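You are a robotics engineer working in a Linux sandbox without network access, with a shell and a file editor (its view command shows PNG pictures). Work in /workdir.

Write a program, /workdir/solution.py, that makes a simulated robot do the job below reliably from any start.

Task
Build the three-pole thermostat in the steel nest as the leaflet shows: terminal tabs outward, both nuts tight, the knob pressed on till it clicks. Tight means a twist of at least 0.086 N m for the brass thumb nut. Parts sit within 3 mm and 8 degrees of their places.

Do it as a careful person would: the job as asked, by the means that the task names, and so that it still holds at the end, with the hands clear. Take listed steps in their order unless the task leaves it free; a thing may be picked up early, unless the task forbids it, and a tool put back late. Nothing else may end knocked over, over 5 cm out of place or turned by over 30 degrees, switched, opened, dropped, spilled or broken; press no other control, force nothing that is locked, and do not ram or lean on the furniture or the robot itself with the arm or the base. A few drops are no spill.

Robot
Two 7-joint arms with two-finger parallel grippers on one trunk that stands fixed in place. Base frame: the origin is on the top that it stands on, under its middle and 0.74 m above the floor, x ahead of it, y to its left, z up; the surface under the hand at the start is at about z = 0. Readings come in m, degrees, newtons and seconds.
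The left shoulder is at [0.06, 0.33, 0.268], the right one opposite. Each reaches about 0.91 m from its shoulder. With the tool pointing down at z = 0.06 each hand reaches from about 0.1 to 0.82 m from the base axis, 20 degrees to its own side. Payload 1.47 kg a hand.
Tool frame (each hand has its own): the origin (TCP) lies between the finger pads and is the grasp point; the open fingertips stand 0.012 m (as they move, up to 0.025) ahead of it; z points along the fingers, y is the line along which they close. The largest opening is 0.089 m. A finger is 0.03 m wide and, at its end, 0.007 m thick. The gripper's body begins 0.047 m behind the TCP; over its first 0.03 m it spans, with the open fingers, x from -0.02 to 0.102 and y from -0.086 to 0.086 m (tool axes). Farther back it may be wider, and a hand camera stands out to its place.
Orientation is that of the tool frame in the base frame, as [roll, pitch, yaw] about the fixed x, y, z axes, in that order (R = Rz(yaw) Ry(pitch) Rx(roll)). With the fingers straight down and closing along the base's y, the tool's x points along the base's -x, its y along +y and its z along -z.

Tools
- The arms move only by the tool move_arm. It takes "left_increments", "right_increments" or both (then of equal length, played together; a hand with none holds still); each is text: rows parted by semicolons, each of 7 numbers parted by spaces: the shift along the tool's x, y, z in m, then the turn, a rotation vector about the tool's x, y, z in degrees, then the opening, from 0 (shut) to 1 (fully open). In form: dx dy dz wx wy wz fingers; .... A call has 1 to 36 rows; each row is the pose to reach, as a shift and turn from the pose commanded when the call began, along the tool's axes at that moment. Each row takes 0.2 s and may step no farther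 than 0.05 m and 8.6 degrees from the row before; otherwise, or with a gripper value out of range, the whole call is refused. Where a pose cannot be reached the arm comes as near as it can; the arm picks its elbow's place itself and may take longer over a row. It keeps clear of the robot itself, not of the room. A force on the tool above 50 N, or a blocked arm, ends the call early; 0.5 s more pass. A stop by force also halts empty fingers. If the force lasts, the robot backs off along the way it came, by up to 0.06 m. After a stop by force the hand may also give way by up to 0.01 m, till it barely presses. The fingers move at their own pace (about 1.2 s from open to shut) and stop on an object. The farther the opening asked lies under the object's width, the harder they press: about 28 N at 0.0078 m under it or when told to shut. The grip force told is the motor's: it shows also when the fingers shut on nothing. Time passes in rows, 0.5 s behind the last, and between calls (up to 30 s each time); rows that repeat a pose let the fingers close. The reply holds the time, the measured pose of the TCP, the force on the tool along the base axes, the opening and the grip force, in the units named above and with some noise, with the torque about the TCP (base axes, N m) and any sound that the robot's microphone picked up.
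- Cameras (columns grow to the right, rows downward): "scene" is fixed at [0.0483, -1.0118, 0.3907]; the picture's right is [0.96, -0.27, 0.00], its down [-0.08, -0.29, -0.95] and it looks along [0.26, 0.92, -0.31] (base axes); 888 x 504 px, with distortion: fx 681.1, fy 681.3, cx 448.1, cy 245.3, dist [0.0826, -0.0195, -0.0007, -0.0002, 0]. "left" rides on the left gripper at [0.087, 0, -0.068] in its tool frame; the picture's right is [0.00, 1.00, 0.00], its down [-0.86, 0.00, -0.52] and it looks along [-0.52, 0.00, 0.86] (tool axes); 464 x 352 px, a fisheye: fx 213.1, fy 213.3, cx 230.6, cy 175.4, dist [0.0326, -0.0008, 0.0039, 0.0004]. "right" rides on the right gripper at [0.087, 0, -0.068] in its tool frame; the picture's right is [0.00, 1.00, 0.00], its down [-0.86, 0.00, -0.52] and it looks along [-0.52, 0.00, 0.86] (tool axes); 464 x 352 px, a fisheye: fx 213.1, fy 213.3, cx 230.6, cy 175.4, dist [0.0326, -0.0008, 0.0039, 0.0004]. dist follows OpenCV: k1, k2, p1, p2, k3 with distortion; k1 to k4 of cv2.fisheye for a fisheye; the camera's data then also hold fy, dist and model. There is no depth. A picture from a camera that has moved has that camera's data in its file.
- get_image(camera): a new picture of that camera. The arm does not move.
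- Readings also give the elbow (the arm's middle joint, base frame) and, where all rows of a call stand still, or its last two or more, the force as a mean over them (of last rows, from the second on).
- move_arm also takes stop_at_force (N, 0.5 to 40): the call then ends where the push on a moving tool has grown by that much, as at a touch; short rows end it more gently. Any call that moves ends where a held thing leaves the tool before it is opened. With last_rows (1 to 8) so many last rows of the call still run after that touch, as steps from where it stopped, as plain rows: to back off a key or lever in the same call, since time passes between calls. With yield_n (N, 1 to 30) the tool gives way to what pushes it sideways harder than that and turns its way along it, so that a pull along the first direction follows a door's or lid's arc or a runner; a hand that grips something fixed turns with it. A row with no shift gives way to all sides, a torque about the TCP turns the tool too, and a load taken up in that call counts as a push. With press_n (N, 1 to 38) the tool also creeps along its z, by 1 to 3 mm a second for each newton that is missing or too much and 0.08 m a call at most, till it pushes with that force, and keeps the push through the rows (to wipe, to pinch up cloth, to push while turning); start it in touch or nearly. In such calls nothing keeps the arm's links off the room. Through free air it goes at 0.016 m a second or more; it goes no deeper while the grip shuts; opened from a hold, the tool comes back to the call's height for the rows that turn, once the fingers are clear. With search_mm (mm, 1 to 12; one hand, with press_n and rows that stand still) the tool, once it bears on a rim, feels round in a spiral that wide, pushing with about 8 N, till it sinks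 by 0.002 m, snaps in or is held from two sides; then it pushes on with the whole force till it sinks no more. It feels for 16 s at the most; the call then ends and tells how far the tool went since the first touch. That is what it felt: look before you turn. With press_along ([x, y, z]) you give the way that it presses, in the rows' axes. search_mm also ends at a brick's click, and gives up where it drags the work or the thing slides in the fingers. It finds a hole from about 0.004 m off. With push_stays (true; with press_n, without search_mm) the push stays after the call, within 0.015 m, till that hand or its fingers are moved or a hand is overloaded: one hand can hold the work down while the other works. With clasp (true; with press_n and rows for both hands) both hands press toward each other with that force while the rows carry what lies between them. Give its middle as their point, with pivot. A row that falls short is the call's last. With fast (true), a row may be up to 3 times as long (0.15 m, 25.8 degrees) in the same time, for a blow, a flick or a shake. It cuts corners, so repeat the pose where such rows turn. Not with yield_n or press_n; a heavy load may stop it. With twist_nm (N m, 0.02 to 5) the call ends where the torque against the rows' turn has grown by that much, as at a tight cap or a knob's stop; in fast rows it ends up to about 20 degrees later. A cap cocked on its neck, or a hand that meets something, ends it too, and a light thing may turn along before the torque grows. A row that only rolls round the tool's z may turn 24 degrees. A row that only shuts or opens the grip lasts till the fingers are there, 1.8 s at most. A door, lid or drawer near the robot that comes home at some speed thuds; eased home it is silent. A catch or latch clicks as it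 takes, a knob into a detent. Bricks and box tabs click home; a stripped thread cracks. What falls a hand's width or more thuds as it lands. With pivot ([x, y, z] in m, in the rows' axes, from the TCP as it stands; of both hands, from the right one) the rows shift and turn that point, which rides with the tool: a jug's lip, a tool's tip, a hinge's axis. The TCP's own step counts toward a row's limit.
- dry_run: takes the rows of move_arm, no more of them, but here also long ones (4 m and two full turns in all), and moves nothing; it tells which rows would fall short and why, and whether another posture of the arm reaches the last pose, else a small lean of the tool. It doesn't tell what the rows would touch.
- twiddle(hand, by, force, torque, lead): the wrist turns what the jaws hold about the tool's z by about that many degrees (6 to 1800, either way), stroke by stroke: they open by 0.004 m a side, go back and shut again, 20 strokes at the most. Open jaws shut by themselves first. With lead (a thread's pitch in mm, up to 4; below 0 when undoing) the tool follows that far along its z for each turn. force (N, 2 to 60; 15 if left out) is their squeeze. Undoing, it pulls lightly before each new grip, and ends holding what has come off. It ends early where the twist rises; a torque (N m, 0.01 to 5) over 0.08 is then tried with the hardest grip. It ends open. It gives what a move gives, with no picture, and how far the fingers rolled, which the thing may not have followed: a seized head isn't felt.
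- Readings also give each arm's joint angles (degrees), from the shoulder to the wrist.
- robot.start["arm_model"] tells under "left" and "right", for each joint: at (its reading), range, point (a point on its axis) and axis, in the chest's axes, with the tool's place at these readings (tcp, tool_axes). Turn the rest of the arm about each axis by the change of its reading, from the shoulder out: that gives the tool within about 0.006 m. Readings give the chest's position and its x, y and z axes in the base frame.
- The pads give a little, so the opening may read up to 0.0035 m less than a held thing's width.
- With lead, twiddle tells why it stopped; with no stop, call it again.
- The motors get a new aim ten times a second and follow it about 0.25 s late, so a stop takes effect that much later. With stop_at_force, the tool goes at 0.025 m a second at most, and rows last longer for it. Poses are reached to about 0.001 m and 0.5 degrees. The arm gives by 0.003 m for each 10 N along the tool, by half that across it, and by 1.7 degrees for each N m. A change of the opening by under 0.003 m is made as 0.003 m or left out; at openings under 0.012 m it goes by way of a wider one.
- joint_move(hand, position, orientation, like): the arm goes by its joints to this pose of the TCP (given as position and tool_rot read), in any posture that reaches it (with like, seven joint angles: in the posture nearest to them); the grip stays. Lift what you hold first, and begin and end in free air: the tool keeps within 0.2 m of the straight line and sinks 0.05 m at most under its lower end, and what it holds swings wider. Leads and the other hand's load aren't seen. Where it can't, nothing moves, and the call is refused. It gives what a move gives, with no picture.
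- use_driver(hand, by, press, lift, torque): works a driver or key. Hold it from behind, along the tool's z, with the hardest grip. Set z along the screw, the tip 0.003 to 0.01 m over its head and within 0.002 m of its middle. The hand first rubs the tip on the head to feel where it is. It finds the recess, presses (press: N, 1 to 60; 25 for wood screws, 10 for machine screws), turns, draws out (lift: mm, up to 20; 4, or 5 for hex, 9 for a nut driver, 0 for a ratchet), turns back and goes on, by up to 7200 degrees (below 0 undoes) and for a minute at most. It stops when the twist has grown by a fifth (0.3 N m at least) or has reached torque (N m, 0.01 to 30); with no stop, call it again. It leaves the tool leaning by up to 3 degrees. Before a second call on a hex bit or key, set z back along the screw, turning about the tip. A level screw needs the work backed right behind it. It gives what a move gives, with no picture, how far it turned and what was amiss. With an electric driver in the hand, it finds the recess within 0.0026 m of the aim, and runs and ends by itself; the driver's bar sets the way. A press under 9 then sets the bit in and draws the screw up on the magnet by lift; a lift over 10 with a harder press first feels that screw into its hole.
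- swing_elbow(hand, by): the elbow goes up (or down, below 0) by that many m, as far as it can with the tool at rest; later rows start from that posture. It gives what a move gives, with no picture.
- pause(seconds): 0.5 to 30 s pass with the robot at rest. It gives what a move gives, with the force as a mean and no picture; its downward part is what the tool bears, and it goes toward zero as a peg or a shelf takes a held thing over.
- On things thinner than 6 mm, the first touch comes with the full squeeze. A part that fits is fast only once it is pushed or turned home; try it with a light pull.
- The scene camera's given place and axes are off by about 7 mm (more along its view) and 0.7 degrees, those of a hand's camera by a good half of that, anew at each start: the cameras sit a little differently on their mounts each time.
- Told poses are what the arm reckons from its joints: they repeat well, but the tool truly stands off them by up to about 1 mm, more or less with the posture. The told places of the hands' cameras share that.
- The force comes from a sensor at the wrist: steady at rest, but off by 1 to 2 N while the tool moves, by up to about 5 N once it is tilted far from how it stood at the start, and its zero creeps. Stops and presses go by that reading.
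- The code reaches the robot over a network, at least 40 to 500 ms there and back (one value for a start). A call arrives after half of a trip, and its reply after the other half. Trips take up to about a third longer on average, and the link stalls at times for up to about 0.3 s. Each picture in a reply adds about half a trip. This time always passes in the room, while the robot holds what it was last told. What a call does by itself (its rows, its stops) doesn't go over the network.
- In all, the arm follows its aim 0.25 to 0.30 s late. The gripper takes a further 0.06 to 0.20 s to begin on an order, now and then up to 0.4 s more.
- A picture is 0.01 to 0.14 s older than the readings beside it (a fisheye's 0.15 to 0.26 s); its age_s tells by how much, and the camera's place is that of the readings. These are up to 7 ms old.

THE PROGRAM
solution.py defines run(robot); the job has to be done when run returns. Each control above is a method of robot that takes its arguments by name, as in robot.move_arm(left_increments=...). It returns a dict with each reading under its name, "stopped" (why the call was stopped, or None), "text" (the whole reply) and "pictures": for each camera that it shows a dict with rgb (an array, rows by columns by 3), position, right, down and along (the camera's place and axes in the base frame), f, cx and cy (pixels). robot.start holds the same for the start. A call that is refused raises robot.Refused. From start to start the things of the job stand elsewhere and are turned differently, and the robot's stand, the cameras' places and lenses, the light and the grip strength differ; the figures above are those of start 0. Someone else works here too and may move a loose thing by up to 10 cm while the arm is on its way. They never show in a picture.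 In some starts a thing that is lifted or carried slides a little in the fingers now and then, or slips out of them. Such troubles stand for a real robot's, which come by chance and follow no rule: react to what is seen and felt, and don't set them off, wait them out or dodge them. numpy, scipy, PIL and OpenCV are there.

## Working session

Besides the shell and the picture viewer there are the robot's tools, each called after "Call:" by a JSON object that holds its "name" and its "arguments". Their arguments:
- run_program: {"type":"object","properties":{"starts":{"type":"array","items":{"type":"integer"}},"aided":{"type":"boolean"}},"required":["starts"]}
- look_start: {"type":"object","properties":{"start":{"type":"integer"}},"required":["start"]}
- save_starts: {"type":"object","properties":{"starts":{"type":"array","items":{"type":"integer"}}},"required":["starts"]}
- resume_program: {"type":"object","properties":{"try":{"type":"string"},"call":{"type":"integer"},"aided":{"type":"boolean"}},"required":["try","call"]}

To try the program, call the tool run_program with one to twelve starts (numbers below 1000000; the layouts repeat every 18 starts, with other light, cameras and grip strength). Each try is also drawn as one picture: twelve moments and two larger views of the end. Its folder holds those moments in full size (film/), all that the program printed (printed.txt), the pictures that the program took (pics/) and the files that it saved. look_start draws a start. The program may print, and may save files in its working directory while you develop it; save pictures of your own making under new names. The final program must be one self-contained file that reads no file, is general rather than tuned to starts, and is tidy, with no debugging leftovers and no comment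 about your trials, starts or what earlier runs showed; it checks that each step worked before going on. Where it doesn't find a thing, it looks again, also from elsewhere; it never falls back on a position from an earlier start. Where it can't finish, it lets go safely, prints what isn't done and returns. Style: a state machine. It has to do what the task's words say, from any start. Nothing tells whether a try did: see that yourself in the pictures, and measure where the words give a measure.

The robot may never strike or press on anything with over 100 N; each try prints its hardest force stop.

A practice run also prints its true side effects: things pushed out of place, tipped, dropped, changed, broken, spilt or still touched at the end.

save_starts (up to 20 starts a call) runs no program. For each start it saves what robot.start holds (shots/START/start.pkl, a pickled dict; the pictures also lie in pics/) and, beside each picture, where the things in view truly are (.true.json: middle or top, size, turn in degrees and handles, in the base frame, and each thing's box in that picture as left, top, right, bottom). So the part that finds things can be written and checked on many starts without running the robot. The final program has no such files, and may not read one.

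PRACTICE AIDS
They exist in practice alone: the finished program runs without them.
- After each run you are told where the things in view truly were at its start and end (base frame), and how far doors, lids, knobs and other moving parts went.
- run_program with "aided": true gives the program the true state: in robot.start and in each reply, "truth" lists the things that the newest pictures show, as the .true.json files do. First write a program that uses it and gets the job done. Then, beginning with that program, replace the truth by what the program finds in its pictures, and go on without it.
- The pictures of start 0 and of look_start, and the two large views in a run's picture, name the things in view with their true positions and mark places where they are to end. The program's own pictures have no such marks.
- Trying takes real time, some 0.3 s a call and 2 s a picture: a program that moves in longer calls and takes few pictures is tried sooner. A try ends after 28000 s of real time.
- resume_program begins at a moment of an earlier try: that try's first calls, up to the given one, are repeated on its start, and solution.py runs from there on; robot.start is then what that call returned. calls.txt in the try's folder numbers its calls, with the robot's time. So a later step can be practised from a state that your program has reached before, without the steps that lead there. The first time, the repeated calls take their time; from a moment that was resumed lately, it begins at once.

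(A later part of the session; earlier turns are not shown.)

```bash
cd /workdir/dev; cat steps.py kinds.py parts.py
```

```text
from space import *

Grip = namedtuple("Grip", "yaws width tip x shift", defaults=(0.0, 0.0))
Grip.__doc__ = "The fingers close along y, turned by a yaw, 'tip' above the foot; the pads stand aside by the shift."
ACROSS, ALONG, ALL_ROUND = (0, 180), (90, 270), tuple(range(0, 360, 15))
NO_GAIN = 400.0

Step = namedtuple("Step", "name kind base seat entry grip release short", defaults=(0.0,))
Step.__doc__ = """One part to fit. Its seat is given in the frame of the base, the part that takes it. The last
'entry' millimetres of its way down are guided, and the fingers may have to let go 'short' of the seat."""

SPARE_GRIPS = {
    BODY: [Grip(ALONG, 82, 4), *(Grip(ALL_ROUND, 8.5, 32, PILLAR_X * side) for side in SIDES)],
    TERMINAL: [Grip(ACROSS, 10, 10), Grip(ALONG, 10, 6)],
    BRIDGE: [Grip(ACROSS, 14, 23), Grip(ALONG, 12, 16)],
    YOKE: [Grip(ACROSS, 24, 2, shift=10 * side) for side in SIDES],
    CAPSULE: [Grip(ALL_ROUND, 32.4, 8.5)],
    BRACKET: [Grip(ALL_ROUND, 6, 16)],
    NUT: [Grip(ALL_ROUND, 16, 2.5, shift=8 * side) for side in SIDES],
    KNOB: [Grip(ALL_ROUND, 28, 13)],
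}


def leaflet_steps():
    steps = [Step("switch body", BODY, NEST, frame((0, 0, NEST_TOP)), 7, Grip(ACROSS, 54, 6), 10)]
    for x, y in product((-1, 1, 0), SIDES):
        grip = Grip(ACROSS, 10, 10, shift=7 * x * y) if x else Grip(ACROSS, 10, 12.5)
        seat = frame((PITCH * x, PITCH * y, POCKET_FLOOR), 90 + 90 * y)
        steps.append(Step(f"terminal {len(steps)}", TERMINAL, BODY, seat, 7, grip, 3.5, 0 if x else 4.5))
    for number, x in enumerate((0, 1, -1), 1):
        seat = frame((PITCH * x, 0, POCKET_FLOOR))
        steps.append(Step(f"bridge {number}", BRIDGE, BODY, seat, 7, Grip(ACROSS, 14, 23, shift=5 * x), 3.5))
    steps += [Step("yoke", YOKE, BODY, frame((0, 0, 39)), 33, Grip(ACROSS, 24, 2), 8),
              Step("capsule", CAPSULE, YOKE, frame((0, 0, 5)), 4, Grip(ACROSS, 32.4, 8.5), 6),
              Step("bracket", BRACKET, BODY, frame((0, 0, 56)), 10, Grip(ACROSS, 40, 2), 8)]
    for number, x in enumerate(SIDES, 1):
        seat = frame((PILLAR_X * x, 0, 8))
        steps.append(Step(f"nut {number}", NUT, BRACKET, seat, 8, Grip(ALL_ROUND, 16, 2.5), 8, 4.9))
    return steps + [Step("knob", KNOB, BRACKET, frame((0, 0, 19.7)), 12, Grip(ALL_ROUND, 28, 6), 10, 1.8)]


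def tool_for(grip, yaw, lean=0.0):
    """The tool's pose in the part's frame. A leaning finger takes the part with its lower corner."""
    height, shift = grip.tip + 5.5 * abs(np.sin(np.radians(lean))), 0 if lean else grip.shift
    tip = pointing_down(grip.x * X + shift * rot(Z, yaw % 180) @ X + height * Z, yaw, lean)
    return tip @ frame((11 * np.sign(lean), 0, -fingertip(grip.width)))


def jaw_faces(solid):
    """The pairs of faces by which a solid can be pinched: a frame with y across them, and the half sizes in it."""
    if solid.shape == "box":
        return [(np.roll(solid.pose[:3, :3], k, axis=1), np.roll(solid.half, k)) for k in range(3)]
    R, (radius, _, half_height) = solid.pose[:3, :3], solid.half
    level = np.degrees(np.arctan2(R[2, 1], R[2, 0]))
    sides = [(R @ rot(Z, level + turn), np.array([2.5, radius, half_height])) for turn in (0, 45, 90, 135)]
    return sides + [(R @ rot(X, 90.0), np.array([0.7 * radius, half_height, 0.7 * radius]))]


def releases(thing, tool):
    """How the part may be put down out of this grip, as (cost, tool's rotation): upright, less tilted or as it is."""
    leans, yaw, options = range(-45, 76, 5), yaw_of(tool @ frame(rotation=rot(X, 180.0))), []
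    tools = [pointing_down((0, 0, 0), yaw, lean) for lean in leans]
    poses = [turned @ inv(tool) @ thing.pose for turned in tools]
    ends = ndimage.maximum_filter1d(thing.kind.settled(poses), 3)
    for lean, turned, pose, end in list(zip(leans, tools, poses, ends))[1:-1]:
        change, fall = apart(tool, turned)[1], abs(tilt_of(pose) - end)
        if end <= max(0, tilt_of(thing.pose) - 30) and fall < (40 if thing.kind.small else 56):
            options.append((1.5 * fall + (80 + end / 2) * (end > 0) + max(0, lean - 55), turned))
        elif change < 2.6 or lean == 0:
            options.append((NO_GAIN + change, turned))
    return options


def pinches(thing, obstacles, floor, slack):
    """Grips on a fallen part: their cost, the tool's pose, the width and the part's rotation when it is put down."""
    shifts = np.array(list(product(range(-20, 21), [0], range(-10, 17))), float)
    bulk, *rest = [solid for solid in thing.solids if solid.half.min() > 0.2]
    for (R, half), side, lean in product(jaw_faces(bulk), SIDES, range(-40, 71, 10)):
        across, width = side * R[:, 1], 2 * half[1]
        if abs(across[2]) > 0.65 or not 5 < width < FULL_OPENING - 2.5:
            continue
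        across = unit(across * (1, 1, abs(across[2]) > 0.12))
        down = unit(across[2] * across - Z)
        axes = np.stack([np.cross(across, down), across, down], 1)
        tip = frame(bulk.pose[:3, 3], rotation=axes @ rot(Y, lean))
        tool, hand = tip @ frame((0, 0, -fingertip(width))), hand_volume(min(width + slack, FULL_OPENING))
        face = (square_grid(0, 4, 2 / 9)[..., [0, 2, 1]] * half).reshape(-1, 3) @ R.T @ tip[:3, :3] - shifts[:, None]
        area = 4 * half[0] * half[2]
        bite = area * np.clip(np.minimum(14 - abs(face[..., 0]), -1 - face[..., 2]) / 2, 0, 1).mean(1)
        bite *= (1 - np.linalg.norm(shifts - 5 * Z, axis=1) / 200) / min(20, 0.7 * area)
        bite[lowest(placed(hand, tool)) + shifts @ tool[2, :3] < floor + 0.5] = 0
        own = surface(rest, 2.0)
        own = own[abs(apply(inv(tool), own)[:, 1]) > width / 2 + 0.5]
        own = np.concatenate([own + k * down for k in (0, 4, 8)])
        for solids, points in ((hand_volume(width), own), (hand, obstacles)):
            points = apply(inv(tool), points[gaps(placed(solids[:6], tool), points, 28) < 28])
            usable = np.flatnonzero(bite >= 1)
            room = gaps(solids[:6], (points - shifts[usable, None]).reshape(-1, 3), 1).reshape(len(usable), len(points))
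            bite[usable[room.min(1, initial=1) < 0.8]] = 0
        for cost, turned in releases(thing, tool):
            below = apply(turned @ inv(tool), thing.cloud)[:, 2].min() + 0.5 - lowest(placed(hand, turned))
            bites = np.where(shifts @ turned[2, :3] > below, bite, 0)
            if bites.max() >= 1:
                cost += abs(lean) / 4 + 60 * abs(across[2]) + 60 / min(bites.max(), 3)
                yield cost, tool @ frame(shifts[np.argmax(bites)]), width, (turned @ inv(tool) @ thing.pose)[:3, :3]


def can_gain(thing):
    """Whether a fallen part could be brought nearer to upright if it had room all round."""
    return any(cost < NO_GAIN for cost, *_ in pinches(thing, np.zeros((0, 3)), 0, 9))


STEPS = leaflet_steps()


def step_for(kind):
    return next(step for step in STEPS if step.kind is kind)
from find import *

NEST = Kind("nest", nest_model(), 180)
TRAYS = Kind("blue tray", tray_model("blue", 168, 134), 180), Kind("yellow tray", tray_model("yellow", 168, 114), 180)
BODY = Kind("body", body_model(), 180, rests=((113, 0),))
TERMINAL = Kind("terminal", terminal_model(), 360, 6, "blue",
                rests=((35, 0), (90, 90), (90, 180), (90, 270), (138, 0), (180, 0)))
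BRIDGE = Kind("bridge", bridge_model(), 180, 3, "yellow", rests=((49, 0), (90, 90), (147, 0), (180, 0)))
YOKE = Kind("yoke", yoke_model(), 180, rests=((90, 0), (180, 0)))
CAPSULE = Kind("capsule", capsule_model(), 360)
BRACKET = Kind("bracket", bracket_model(), 180, rests=((125, 0), (150, 90)))
NUT = Kind("nut", nut_model(), 0, 2, rests=((90, 0), (180, 0)))
KNOB = Kind("knob", knob_model(), 0, rests=((107, 0), (180, 0)))
OTHER_FACE = frame(NUT.height * Z, rotation=rot(X, 180.0))
PARTS = (BODY, TERMINAL, BRIDGE, YOKE, CAPSULE, BRACKET, NUT, KNOB)
from vis import *
from itertools import product

SIDES = (1, -1)
NEST_TOP, POCKET_FLOOR, STUD_TOP = 12.0, 8.0, 72.0
PITCH, PILLAR_X, TRAY_FLOOR = 19.0, 35.0, 4.0


def hole(diameter, z, x=0.0):
    return disc("hole", diameter, (z, z + 0.02), x)


def nest_model():
    solids = [box("steel", span(128), span(89.1), (10, 12), 0.9), box("unknown", span(127.9), span(89), (0, 11))]
    for x, y in product(SIDES, SIDES):
        solids += [box("black", (27.5 * x, 47.5 * x), (27.4 * y, 33.5 * y), (12, 19.1), 1.45),
                   box("black", (41.4 * x, 47.5 * x), (13.5 * y, 33.5 * y), (12, 19.1), 1.45),
                   disc("black", 7, (12, 13), 57 * x, 37 * y)]
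    return solids


def tray_model(material, length, width):
    x, y = length / 2, width / 2
    return [box(material, span(length - 2), span(width - 2), (0, TRAY_FLOOR)),
            *(box(material, span(length), (s * y, s * (y - 8)), (0, 14), 1.9) for s in SIDES),
            *(box(material, (s * x, s * (x - 8)), span(width), (0, 14), 1.9) for s in SIDES)]


def body_model():
    solids = [box("ceramic", span(82), span(54), (14.9, 15)), box("unknown", span(81.9), span(53.9), (0, 14.9))]
    for x in (-PITCH, 0, PITCH):
        solids += [box("hole", span(10.6, x), span(10.6, PITCH * y), (15, 15.02)) for y in SIDES]
        solids += [box("hole", span(12.6, x), span(14.6), (15, 15.02))]
    for x in (-PILLAR_X, PILLAR_X):
        solids += [disc("steel", 8.5, (15, 60.8), x), disc("steel", 5, (60.8, STUD_TOP), x, fillet=0.8)]
    return solids


def terminal_model():
    return [box("brass", span(9.4), span(9.4), (0, 17.8), 1.2), box("brass", span(6.1), (-14.9, -4), (7.8, 8.6)),
            disc("silver", 4.4, (17.5, 18.2))]


def bridge_model():
    return [box("brown", span(12), span(14), (0, 30.8), 1.3), box("copper", span(7.9), span(45.8), (19.5, 20.5)),
            *(disc("silver", 4.6, (20.5, 21), y=PITCH * y) for y in SIDES)]


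def yoke_model():
    return [box("steel", span(86), span(24), (0, 8.8), 0.3), hole(17, 8.8), *(hole(9.8, 8.8, 35 * x) for x in SIDES)]


def capsule_model():
    return [disc("steel", 32.1, (4, 13.3), fillet=0.5), disc("brass", 8, (13.3, 16.3), fillet=0.5),
            disc("unknown", 15, (0, 4)), ring("copper", 93.8, 2.6, (0, 0, 7.2)),
            rod("copper", 4.6, (-25.3, 50.6, 8), (25, 50.6, 8), 0.5), rod("copper", 1.8, (0.7, 16, 6), (3, 45, 6))]


def bracket_model():
    return [box("steel", span(86), span(39.6), (6, 8), 0.3), disc("brass", 12.8, (8, 14)),
            disc("brass", 6.1, (14, 31.5), fillet=0.5), *(hole(5.9, 8, 35 * x) for x in SIDES),
            *(box("unknown", span(85.8), (18 * y, 19.7 * y), (0, 6)) for y in SIDES)]


def nut_model():
    return [disc("brass", 15.3, (0, 9.8), fillet=0.3), hole(5.7, 9.8)]


def knob_model():
    return [disc("black", 40.3, (0, 2.5), fillet=0.3), disc("black", 28.2, (2.5, 18.3), fillet=1.4),
            disc("steel", 20.1, (17.5, 19))]


def fingertip(opening):
    """How far the fingertips stand ahead of the TCP."""
    return np.sqrt(55 ** 2 - (opening / 2 - 9) ** 2) - 30.04


def finger_model(opening):
    end, solids = fingertip(opening) - 2.0, []
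    for s in SIDES:
        y = opening / 2
        solids += [box("finger", span(28.2), (s * y, s * (y + 3)), (end - 37, end + 0.76), 0.2),
                   box("finger", span(33), (s * (y + 1.54), s * (y + 7.14)), (end - 38, end), 0.5),
                   box("finger", span(17.6), (s * (y + 4), s * (y + 14)), (end - 40, end - 9.6), 0.5)]
    return solids


def knuckle_model(opening):
    inner, end = opening / 2 - (5 if opening > 60 else 0), fingertip(opening) - 33
    return [box("unknown", (-40, 38), span(150), (-150, -47)),
            *(box("unknown", span(34), (s * inner, s * (opening / 2 + 45)), (-60, end)) for s in SIDES)]


def hand_volume(opening):
    """The room that the gripper and its camera take up, in the tool's frame."""
    end, y, reach = fingertip(opening) - 1, opening / 2, max(opening / 2 + 42, 58)
    layers = ((16.5, 7.2, 0), (8.8, 14, 8.6), (12, 24, 22), (17.5, reach - y, 33))
    fingers = [box("finger", span(2 * x), (s * y, s * (y + thick)), (-48, end - back))
               for x, thick, back in layers for s in SIDES]
    return fingers + [box("finger", span(40), span(2 * reach), (-77, -47)),
                      box("finger", (20, 104), span(36), (-125, -47)),
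                      box("finger", span(80), span(124), (-150, -77)), disc("finger", 96, (-250, -150))]


def mast_model():
    """The camera mast between the arms."""
    return [disc("unknown", 96, (0, 50)), box("unknown", (-110, 58), span(64), (60, 115)),
            rod("unknown", 46, (0, 0, 100), (-130, 0, 800))]


def column_model(x, y, z):
    """The column under a shoulder."""
    return [disc("unknown", 130, (0, 12), x, y), disc("unknown", 108, (12, 170), x, y),
            disc("unknown", 160, (170, z + 60), x, y)]


def leaflet_model():
    """The leaning leaflet and its foot; the origin is the middle of its lower edge."""
    sheet = placed([box("paper", span(420), (0, 300), (-4, 0))], frame(rotation=rot(X, 55.0)))
    return sheet + [box("unknown", span(420), (3, 190), (0, 4)), box("unknown", span(200), (150, 175), (0, 230))]


def board_model():
    """The board behind the leaflet, in the nest's frame."""
    return [box("unknown", span(1400), (430, 445), (0, 440))]
```

```bash
cd /workdir/dev; cat bench.py
```

```text
from steps import *
from contextlib import contextmanager
from itertools import chain, islice
from scipy.spatial import KDTree

CLEAR, UPSET_RADIUS, NEST_RADIUS, DRAG = 0.85, 200.0, 85.0, 28.0

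Plan = namedtuple("Plan", "cost arm thing grip hold opening goal turn")
Plan.__doc__ = """How a thing is taken ('hold' is the tool's pose in its frame) and the pose that it is brought to.
'turn' is its yaw in its seat, or None if the goal is a place on the mat. Without a grip the thing is dragged."""


def is_near(places, others, distance):
    """Whether the place, or each of the places, lies within the distance of any of the others."""
    offsets = places[..., None, :2] - np.reshape(others, (-1, 3))[:, :2]
    return np.any(np.linalg.norm(offsets, axis=-1) < distance, axis=-1)


def reach_of(view):
    return min(500.0, 2.0 * view.eye[2])


def leaflet_probes():
    """The leaflet's lower margin and the mat before it and beside its corners."""
    slope, x = np.array([0, np.cos(np.radians(55)), np.sin(np.radians(55))]), np.linspace(-1, 1, 24)
    groups = [(np.outer(200 * x, X) + 9 * slope, PAPER, 1), (np.outer(200 * x, X) - 9 * Y, MAT, 1)]
    for side in SIDES:
        groups += [(np.outer(201 * side + 3 * x, X) + np.outer(12 + 6 * x, slope), PAPER, 0.4),
                   (np.outer(221 * side + 4 * x, X) + np.outer(-1 + 0 * x, Y), MAT, 0.4)]
    return Probes(groups)


def find_nest(views):
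    found = []
    for view in views:
        scan = Scan(view, [])
        found += [scan.examine(NEST, pose, []) for pose in scan.candidates(NEST, [], 800)]
    return max((thing for thing in found if thing.score > SURE), key=lambda thing: thing.score, default=None)


def find_leaflet(views, nest):
    """The nest's pose with its y toward the leaflet, and the leaflet's pose; None if that is not seen."""
    probes, scans, best = leaflet_probes(), [Scan(view, []) for view in views], (0, None)
    places = np.array(list(product(np.arange(-180, 181, 6), np.arange(140, 301, 5), [0])), float)
    for scan in scans:
        scan.likeness[PAPER] = scan.likeness[[PAPER, MATERIALS.index("steel"), MATERIALS.index("silver")]].max(0)
    for half_turn, yaw in product((0, 180), (-5, -2.5, 0, 2.5, 5)):
        turned = nest.pose @ frame(yaw=half_turn)
        points = apply(turned, places[:, None] + probes.points @ rot(Z, yaw).T)
        scores = np.array([probes.score(*scan.read(points, probes.material)) for scan in scans])
        totals = scores.sum(0) * (scores.max(0) > CLEAR)
        if totals.max() > best[0]:
            best = totals.max(), (turned, turned @ frame(places[np.argmax(totals)], yaw))
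    log("leaflet", best[0], best[1] and to_twist(inv(best[1][0]) @ best[1][1]))  #dev
    return best[1]


def find_load(view, load, width, others):
    """Where the held thing is; it may have slid down in the fingers."""
    about, slack = view.tool @ frame((0, 0, fingertip(width) - 3)), (0.3, 0.3, 2, 0.2, 0.7, 0.5)
    held, reaches = view.tool @ load.pose, (6, 4, 3, 2, 2)
    fits = {slide: fit([view], load.kind.solids, raised(held, -slide), slack, others, about, reaches)
            for slide in (0, 4, 8)}
    return fits[max(fits, key=lambda slide: fits[slide].quality - 0.02 * slide)]


class Bench:
    """What is known of the bench: the furniture, the assembly so far and the loose things."""

    def __init__(self, arms):
        self.arms, self.assembly, self.loose = arms, [], []
        self.columns = [solid for arm in arms for solid in arm.column]
        self.furniture, self.furniture_cloud = [], np.zeros((0, 3))
        self.furnish(mast_model())
        self.spots, self.seen_from = np.zeros((0, 3)), np.zeros(0)
        self.shunned, self.upsets, self.suspects, self.inspected = [], [], [], []

    def furnish(self, solids):
        self.furniture += solids
        self.furniture_cloud = surface(self.furniture, 18.0)

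    def lay_out(self, nest_pose, leaflet_pose):
        """Take in where the nest and the furniture stand, and list the spots where a part might lie."""
        self.assembly = [Thing(NEST, nest_pose)]
        self.furnish(placed(leaflet_model(), leaflet_pose) + placed(board_model(), nest_pose))
        spots = apply(nest_pose, list(product(np.arange(-600, 601, 40), np.arange(-400, 401, 40), [8])))
        reach = np.min([np.linalg.norm((spots - arm.chain.shoulder)[:, :2], axis=1) for arm in self.arms], axis=0)
        free = gaps(self.fixed_solids, spots, 30) > 14
        self.spots = spots[free & (reach < 880) & (spots[:, 0] > -30)]
        self.seen_from = np.full(len(self.spots), np.inf)
        for arm in self.arms:
            arm.rest, arm.parked = self.resting_posture(arm), False

    def resting_posture(self, arm):
        """A posture in which the arm waits, drawn in and away from the nest."""
        shoulder, options = arm.chain.shoulder, []
        space = Space(arm, self.nest.cloud, self.furniture_cloud, self.other(arm).chain.shoulder[None])
        for outward, turn, height in product(range(-30, 51, 10), (0, 90, -90), (300, 370)):
            bearing = outward * np.sign(shoulder[1])
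            tool = pointing_down(shoulder * (1, 1, 0) + 280 * rot(Z, bearing) @ X + height * Z, bearing + turn)
            cost, joints = space.cost(tool, FULL_OPENING, 0)
            x, y, _ = apply(inv(self.nest.pose), tool[:3, 3])
            cost += abs(turn) / 30 + height / 20 - outward / 3 + max(0, 400 - np.hypot(x, y)) / 3
            options.append((cost if y < 340 else np.inf, joints))
        cost, joints = min(options, key=lambda option: option[0])
        return joints if np.isfinite(cost) else arm.joints

    @property
    def nest(self):
        return self.assembly[0]

    @property
    def fixed_solids(self):
        return self.furniture + self.columns + solids_of(self.assembly)

    @property
    def trays(self):
        return [thing for thing in self.loose if thing.kind in TRAYS]

    @property
    def parts(self):
        return [thing for thing in self.loose if thing.kind in PARTS]

    @property
    def wanted(self):
        return [kind for kind in PARTS if len(self.fitted(kind)) < kind.count]

    def fitted(self, kind):
        return [thing for thing in self.assembly if thing.kind is kind]

    def other(self, arm):
        return self.arms[1 - self.arms.index(arm)]

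    def space(self, arm, without=(), travelling=False):
        """The room for an arm to work in while the other rests, or to travel in now, clear above the assembly."""
        clouds, other = [thing.cloud for thing in self.assembly + self.loose if thing not in without], self.other(arm)
        if travelling:
            top = max(thing.cloud[:, 2].max() for thing in self.assembly)
            clouds.append(surface(placed([box("unknown", span(110), span(110), (0, top))], self.nest.pose), 9.0))
        limbs = surface(other.solids(other.joints if travelling else other.rest), 25.0)
        return Space(arm, np.concatenate(clouds), self.furniture_cloud, limbs, 8.0 * travelling)

    def seat(self, step):
        """Where the step's part is to sit, also if what takes it is still to come."""
        bases = self.fitted(step.base)
        return (bases[0].pose if bases else self.seat(step_for(step.base))) @ step.seat

    def from_nest(self, places):
        return np.linalg.norm((places - self.nest.place)[..., :2], axis=-1)

    def take_away(self, taken):
        """Strike a thing off the list, and whatever else was thought to lie in its place."""
        self.loose = self.trays + [thing for thing in self.parts if gaps(taken.solids, thing.cloud, 5).min() > 0]

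    @contextmanager
    def leaving_out(self, thing):
        """The bench as it will be once the thing has been taken."""
        loose, self.loose = self.loose, [other for other in self.loose if other is not thing]
        yield
        self.loose = loose

    def forget(self, place, radius):
        """Count the spots round a place as not yet seen."""
        self.seen_from[is_near(self.spots, [place], radius)] = np.inf

    def upset(self, kind, place):
        """Note that a part may have fallen near this place."""
        self.upsets.append((kind, place))
        self.inspected = [other for other in self.inspected if not is_near(other, [place], UPSET_RADIUS)]

    def is_upset(self, places, radius=UPSET_RADIUS):
        return is_near(places, [place for _, place in self.upsets], radius)

    def is_clear(self, thing):
        """Whether a part has been seen well enough to be sure how it lies."""
        return (thing.score > CLEAR or thing.fallen or not self.is_upset(thing.place)
                or is_near(thing.place, self.inspected, 6))

    def expect(self, kind):
        """The places where a missing part is likeliest; the spots round them count as not yet seen."""
        upsets = [place for other, place in self.upsets if other is kind]
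        homes = [tray.place for tray in self.trays if tray.kind.solids[0].material == kind.home]
        for place in upsets + homes:
            self.forget(place, UPSET_RADIUS if upsets else 90)
        return upsets + homes or [self.nest.place]

    def in_the_way(self, arm, view):
        other = self.other(arm)
        return other.solids(other.joints) + (placed(arm.load.solids, view.tool) if arm.load else [])

    def take_in(self, arm, view, expected=None):
        """Bring the list of loose things up to date with a view; returns the expected one as it shows there."""
        self.loose = [thing for thing in self.loose if thing is not expected]
        fallen = [thing for thing in self.loose if thing.fallen]
        scan, reach = Scan(view, self.fixed_solids + self.in_the_way(arm, view) + solids_of(fallen)), reach_of(view)
        seen = np.all([scan.shows(self.spots + 22 * offset, reach) for offset in (X, Y, -X, -Y)], axis=0)
        self.seen_from[seen] = np.minimum(self.seen_from, np.linalg.norm(self.spots - view.eye, axis=1))[seen]
        self.merge(scan, TRAYS, [], reach)
        scan.cover([solid for tray in self.trays for solid in tray.solids[1:]])
        self.loose = self.trays + [thing for thing in self.parts if thing.kind in self.wanted]
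        found = self.merge(scan, self.wanted, self.trays, reach)
        return expected and self.find_again(scan, expected, found)

    def find_again(self, scan, expected, found):
        for thing in found:
            if np.linalg.norm(thing.place - expected.place) < 0.5 * expected.kind.radius + 10:
                return thing if thing.kind is expected.kind else None
        thing = scan.examine(expected.kind, expected.pose, self.trays)
        log("second look", show([thing]), thing.info)  #dev
        if thing.score < 0.8 * SURE:
            return None
        self.loose.append(thing)
        return thing

    def add_suspects(self, arm, view, kind):
        """List whatever looks like a fallen part of this kind and is not known as something else."""
        known = [thing for thing in self.parts if self.is_clear(thing)]
        scan = Scan(view, self.furniture + arm.column + self.in_the_way(arm, view) + solids_of(known))
        for place in scan.patches(kind, self.trays + self.assembly, reach_of(view)):
            listed = self.inspected + self.suspects + [thing.middle for thing in known]
            is_new = not is_near(place, listed, 0.5 * kind.radius + 5)
            if is_new and self.is_upset(place) and is_near(place, self.spots, 90):
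                self.suspects.append(place)

    def study(self, spot, kind, views):
        """Replace what was thought to lie at the spot by what the views show there: this kind or one like it."""
        replaced = [thing for thing in self.parts if is_near(thing.middle, [spot], 6 if self.is_clear(thing) else 14)]
        self.loose = [thing for thing in self.loose if thing not in replaced]
        others, supports = solids_of(self.parts), self.trays + self.assembly
        kinds = [other for other in self.wanted if other.solids[0].material == kind.solids[0].material]
        scans = [Scan(view, others + self.furniture + self.columns) for view in views]
        thing = scans and find_anyhow(scans, kinds, spot, supports, others + solids_of(supports))
        log("studied", spot, len(views), thing and (show([thing]), tilt_of(thing.pose).round(), thing.middle))  #dev
        if (not thing or thing.score < 0.45 + 0.1 * thing.kind.small
                or gaps(solids_of(self.assembly), thing.middle[None], 5)[0] < 1):
            self.inspected.append(spot)
            self.loose += [thing for thing in replaced if thing.score > 0.75 and not thing.fallen]
            return
        if thing.kind is NUT and any(old.fallen and old.pose[:3, 2] @ thing.pose[:3, 2] < 0 for old in replaced):
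            thing.pose = thing.pose @ OTHER_FACE
        floor = floor_under(thing.place[None], self.trays)[0][0]
        thing.fallen, thing.pixel = tilt_of(thing.pose) > 7 or thing.place[2] > floor + 3, 0.7
        if not thing.fallen:
            thing.pose = frame((*thing.middle[:2], floor), yaw_of(thing.pose))
        self.take_away(thing)
        self.loose.append(thing)
        self.inspected.append(thing.place)

    def stays_seated(self, view):
        """Whether the view shows the part fitted last in its seat."""
        last = self.assembly[-1]
        return fit([view], last.kind.solids, last.pose, (2, 2, 1, 1, 1, 2), solids_of(self.assembly[:-1])).quality > 0.3

    def still_lies(self, thing, view):
        """Whether the view shows the fallen thing in its place, which is then corrected."""
        others = solids_of([other for other in self.loose + self.assembly if other is not thing])
        found = fit([view], thing.kind.whole, thing.pose, (1, 1, 0.01, 0.01, 0.01, 1), others, reaches=(4, 3, 2, 2))
        log("lies", to_twist(inv(frame(thing.place)) @ found.pose @ inv(thing.pose) @ frame(thing.place)), found.quality, found.count)  #dev
        thing.pose = found.pose
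        return found.quality > 0.35 + 0.1 * thing.kind.small or found.count < 8

    def merge(self, scan, kinds, trays, reach):
        """Drop the things that the scan belies and add those that it shows anew or more finely."""
        old = {thing: scan.colour(thing, trays) for thing in self.loose if thing.kind in kinds and not thing.fallen}
        belied = [thing for thing in old if old[thing] < 0.33 and scan.shows(thing.cloud, reach).mean() > 0.7]
        self.loose = [thing for thing in self.loose if thing not in belied]
        found = [thing for thing in scan.things(kinds, trays, reach, belied) if is_near(thing.place, self.spots, 90)]
        for new in found:
            rivals = [thing for thing in self.loose if thing in old and (thing.kind is new.kind and new.kind in TRAYS or
                      gaps(thing.solids, new.cloud, 5).min() < 1)]
            if all(new.score > thing.score * (new.pixel / thing.pixel) ** 0.5 - 0.12 or old[thing] < 0.45
                   for thing in rivals):
                self.loose = [thing for thing in self.loose if thing not in rivals] + [new]
        return [thing for thing in found if thing in self.loose]

    def register(self, view, base, others):
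        """How far off the assembly stands in this view; the base part's own play is taken up as well."""
        solids = solids_of(self.assembly)
        whole = fit([view], solids, frame(), (2, 2, 0.5, 0.15, 0.15, 1), others, frame(base.place))
        if whole.quality < 0.4:
            raise Trouble("the assembly does not look as it should")
        rest = placed(solids_of([thing for thing in self.assembly if thing is not base]), whole.pose) + others
        play = 0.3, 0.3, 0.1, 0.02, 0.02, 0.3
        part = fit([view], base.kind.solids, whole.pose @ base.pose, play, rest, reaches=(3, 2, 2))
        log("register", to_twist(inv(frame(base.place)) @ whole.pose @ frame(base.place)), whole.quality, whole.count, "base", to_twist(inv(whole.pose @ base.pose) @ part.pose), part.quality, part.count)  #dev
        if base is not self.nest:
            base.pose = inv(whole.pose) @ part.pose
        return whole.pose

    def next_spot(self, hints):
        """The spot nearest to the hints that has not been seen well, and a height to look at it from."""
        if not np.any(self.seen_from > 320):
            self.forget(self.nest.place, np.inf)
        closely = self.is_upset(self.spots) | np.all(self.seen_from <= 470)
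        unseen = self.seen_from > np.where(closely, 320, 470)
        distance = np.min([np.linalg.norm(self.spots - hint, axis=1) for hint in hints], axis=0)
        nearest = np.argmin(np.where(unseen, distance, np.inf))
        self.seen_from[is_near(self.spots, [self.spots[nearest]], 60)] = 320
        return self.spots[nearest], 160 if closely[nearest] else 250

    def over_nest(self, arm, height):
        """A pose over the empty nest, with the fingers closing along its length if they can."""
        space, options = self.space(arm), []
        for yaw in range(0, 360, 15):
            tool = self.nest.pose @ pointing_down(10 * rot(Z, yaw) @ X + height * Z, yaw)
            cost, joints = space.cost(tool, FULL_OPENING, 0)
            if np.isfinite(cost) and not self.is_shunned(arm, tool):
                options.append((cost + self.effort(arm, tool, joints) + abs(wrap(yaw - 90, 180)), tool))
        if not options:
            raise Trouble(f"the {arm.name} hand does not reach the nest")
        return min(options, key=lambda option: option[0])[1]

    def is_shunned(self, arm, tool):
        """Whether the arm has already failed at this pose."""
        return any(arm is other and np.linalg.norm((tool - pose)[:2, 3]) < 25 and apart(tool, pose)[1] < 12
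                   for other, pose in self.shunned)

    def effort(self, arm, tool, joints):
        """The cost of getting an arm from where it is to a posture."""
        change = np.linalg.norm(tool[:2, 3] - arm.pose[:2, 3]) / 30 + apart(tool, arm.pose)[1] / 12
        crossing = max(0, -tool[1, 3] * np.sign(arm.chain.shoulder[1]) - 120) / 8
        return min(change, 15) + abs(joints[6] - arm.joints[6]) / 30 + crossing + 15 * arm.parked

    def viewpoint(self, spot, height, turn=0.0):
        """An arm and a pose from which it sees the spot well, or None."""
        for leans in ((0,), (25, -20), (45,)):
            options = []
            for arm in self.arms:
                space = self.space(arm)
                for yaw, lean in product(np.arange(0, 360, 30.0) + turn, leans):
                    tool = pointing_down(spot, yaw, lean) @ frame((0, 0, -height))
                    cost, joints = space.cost(tool, FULL_OPENING, 0)
                    if np.isfinite(cost) and not self.is_shunned(arm, tool):
                        options.append((cost + self.effort(arm, tool, joints), arm, tool))
            if options:
                return min(options, key=lambda option: option[0])[1:]
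        return None

    def close_up(self, spot, nearest, eyes):
        """An arm and a pose from which it sees the spot from near by and from another side than the eyes, or None."""
        options = []
        for arm in self.arms:
            space = self.space(arm)
            for yaw, lean, distance in product(range(0, 360, 20), (-20, 0), (nearest, nearest + 55)):
                tool = pointing_down(spot + 5 * Z, yaw, lean) @ frame((0, 0, -distance))
                cost, joints = space.cost(tool, FULL_OPENING, 0)
                turn = min([120] + [abs(wrap(yaw - np.degrees(np.arctan2(*(eye - spot)[1::-1])))) for eye in eyes])
                if np.isfinite(cost) and turn > 30 and not self.is_shunned(arm, tool):
                    options.append((cost + 2 * self.effort(arm, tool, joints) + lean + distance - turn, arm, tool))
        return min(options, key=lambda option: option[0])[1:] if options else None

    def picks(self, thing, grips, leans):
        """All ways to take the thing, as plans that lack their goal."""
        for arm in self.arms:
            space = self.space(arm, without=[thing])
            for grip, lean in product(grips, leans):
                for yaw, (slack, extra) in product(grip.yaws, ((14, 0), (7, 15))):
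                    hold, opening = tool_for(grip, yaw, lean), min(grip.width + slack, FULL_OPENING)
                    tool = thing.pose @ hold
                    grazes = lean and gaps(placed(hand_volume(opening), hold), thing.kind.cloud, 5).min() < 0.3
                    if grazes or self.is_shunned(arm, tool):
                        continue
                    cost, joints = space.cost(tool, opening, max(60, thing.kind.height + 25 - grip.tip))
                    if np.isfinite(cost):
                        cost += extra + abs(lean) + self.effort(arm, tool, joints)
                        yield Plan(cost, arm, thing, grip, hold, opening, None, None), joints, space

    def plan(self, step, things):
        """The best plan for one of the things: to its seat if that can be done, else to a handier place."""
        things = sorted(things, key=lambda thing: -thing.score)
        standing, fallen = ([thing for thing in things if thing.fallen == flag] for flag in (False, True))
        for plans in ((self.plan_to_seat(step, thing) for thing in standing if thing.kind is step.kind),
                      (self.plan_to_shift(step, thing) for thing in standing[:3]),
                      map(self.plan_to_right, fallen),
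                      (self.plan_to_shift(step, thing) for thing in fallen if tilt_of(thing.pose) < 25),
                      map(self.plan_to_drag, things[:3])):
            plans = [plan for plan in plans if plan]
            if plans:
                return min(plans, key=lambda plan: plan.cost - 60 * plan.thing.score)
        return None

    def plan_to_seat(self, step, thing):
        """The easiest way to take the thing and seat it in the same grip, or None."""
        seat, plans = self.seat(step), []
        for turn in range(0, 360, step.kind.period or 90):
            grip = step.grip._replace(shift=step.grip.shift * np.cos(np.radians(turn)))
            for plan, joints, space in self.picks(thing, [grip], (0,)):
                yaw = turn if step.kind.period else turn + yaw_of(pointing_down(Z, 0) @ inv(plan.hold))
                goal = seat @ frame(yaw=yaw)
                cost, end = space.cost(raised(goal @ plan.hold, step.short + 1), grip.width + step.release, 80)
                if np.isfinite(cost) and not self.is_shunned(plan.arm, goal @ plan.hold):
                    cost += plan.cost + abs(end[6] - joints[6]) / 12 + 20 * (turn % 180 > 0)
                    plans.append(plan._replace(cost=cost, goal=goal, turn=yaw))
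        return min(plans, key=lambda plan: plan.cost, default=None)

    def plan_to_shift(self, step, thing):
        """The easiest way to take the thing anyhow and put it where it can be taken properly, or None."""
        step = step if thing.kind is step.kind else step_for(thing.kind)
        for leans in ((0,), (15, -15, 30, -30), (-36, -42, 45)):
            picks = [plan._replace(cost=plan.cost + extra)
                     for grips, extra in (([step.grip], 0), (SPARE_GRIPS[thing.kind], 25))
                     for plan, _, _ in self.picks(thing, grips, leans)]
            for plan in sorted(picks, key=lambda plan: plan.cost)[:4]:
                for goal in islice(self.free_places(plan, rot(Z, yaw_of(thing.pose))), 8):
                    with self.leaving_out(thing):
                        if self.plan_to_seat(step, Thing(thing.kind, goal)):
                            return plan._replace(goal=goal)
        return None

    def plan_to_right(self, thing):
        """The easiest way to take a fallen thing to the bare mat: nearer to upright, or where that can be done next."""
        plans = self.pinch_plans(thing)
        first = next(plans, None)
        if first and first.cost > NO_GAIN and can_gain(Thing(thing.kind, first.goal)):
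            for plan in islice(chain([first], plans), 0, 48, 2):
                with self.leaving_out(thing):
                    onward = next(self.pinch_plans(Thing(thing.kind, plan.goal, fallen=True), NO_GAIN), None)
                if onward:
                    return plan
        return first

    def pinch_plans(self, thing, dearest=np.inf):
        """The ways to pinch a fallen thing and put it on the bare mat, the best first."""
        spaces = [self.space(arm, without=[thing]) for arm in self.arms]
        floor = floor_under(thing.place[None], self.trays)[0][0]
        for slack in (9, 4):
            options = []
            grips = [grip for grip in pinches(thing, spaces[0].things, floor, slack) if grip[0] < dearest]
            for (cost, tool, width, rotation), space in product(grips, spaces):
                opening = min(width + slack, FULL_OPENING)
                awkward, joints = space.cost(tool, opening, 50)
                if np.isfinite(awkward) and not self.is_shunned(space.arm, tool):
                    cost += awkward / 2 + self.effort(space.arm, tool, joints) + 4 * (width + slack - opening)
                    grip, hold = Grip(ALL_ROUND, width, 0), inv(thing.pose) @ tool
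                    options.append((Plan(cost, space.arm, thing, grip, hold, opening, None, None), rotation))
            options.sort(key=lambda option: option[0].cost)
            for gains in (True, False):
                for plan, rotation in [option for option in options if (option[0].cost < NO_GAIN) == gains][:16]:
                    yield from (plan._replace(goal=goal) for goal in self.free_places(plan, rotation))

    def plan_to_drag(self, thing):
        """The easiest way to put the shut fingertips on the thing and draw it toward more room, or None."""
        heights, points = thing.cloud[:, 2], self.space(self.arms[0], without=[thing]).things
        top = thing.cloud[heights > heights.max() - 1].mean(0)
        tree = KDTree(points[points[:, 2] > heights.min() + 3, :2])
        ways = DRAG * rot(Z, np.arange(0, 360, 30.0)) @ X
        room = np.min([tree.query((top + k * ways)[:, :2])[0] / k for k in (0.5, 1)], axis=0)
        room[is_near(top + ways, [pose[:3, 3] for _, pose in self.shunned], DRAG - 6)] /= 4
        way, plans = ways[np.argmax(room)], []
        for arm in self.arms:
            space = self.space(arm, without=[thing] + [other for other in self.parts if other.fallen])
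            for yaw, shift in product(range(0, 360, 15), (0, 12, -12, 17, -17)):
                tool = pointing_down(top - Z, yaw) @ frame((shift, 0, -fingertip(0)))
                cost, joints = space.cost(tool, 0, 50)
                if np.isfinite(cost) and not self.is_shunned(arm, tool):
                    cost += space.cost(frame(way) @ tool, 0, 50)[0] + self.effort(arm, tool, joints) + abs(shift)
                    plans.append(Plan(cost, arm, thing, None, inv(thing.pose) @ tool, 0, frame(way) @ thing.pose, None))
        return min((plan for plan in plans if np.isfinite(plan.cost)), key=lambda plan: plan.cost, default=None)

    def free_places(self, plan, rotation):
        """Poses on the bare mat, the handiest first, in which the plan's grip can put its thing down."""
        kind, space = plan.thing.kind, self.space(plan.arm, without=[plan.thing])
        spots = self.spots[np.isfinite(self.seen_from)] * (1, 1, 0)
        obstacles = np.concatenate([space.things, surface(self.fixed_solids, 18.0)])
        room = KDTree(obstacles[obstacles[:, 2] < 250, :2]).query(spots[:, :2])[0] - kind.radius
        room[self.from_nest(spots) < 110 + kind.radius] = 0
        costs = np.linalg.norm(spots - plan.thing.place, axis=1) + self.from_nest(spots)
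        reach = np.linalg.norm((spots - plan.arm.chain.shoulder)[:, :2], axis=1)
        costs += 3 * abs(reach - 450) - 8 * np.minimum(room, 60) + 200 * self.is_upset(spots, 45)
        for _ in range(8):
            if room.max() < 25:
                return
            spot = spots[np.argmin(np.where(room < 25, np.inf, costs))]
            room[is_near(spots, [spot], 60)] = 0
            goals = [kind.resting(spot, rot(Z, turn) @ rotation) for turn in range(-135, 181, 45)]
            options = [(space.cost(goal @ plan.hold, plan.opening, 70)[0] + apart(goal, plan.thing.pose)[1] / 10, goal)
                       for goal in goals]
            yield from (goal for cost, goal in sorted(options, key=lambda option: option[0])
                        if cost < 75 and not self.is_shunned(plan.arm, goal @ plan.hold))
```

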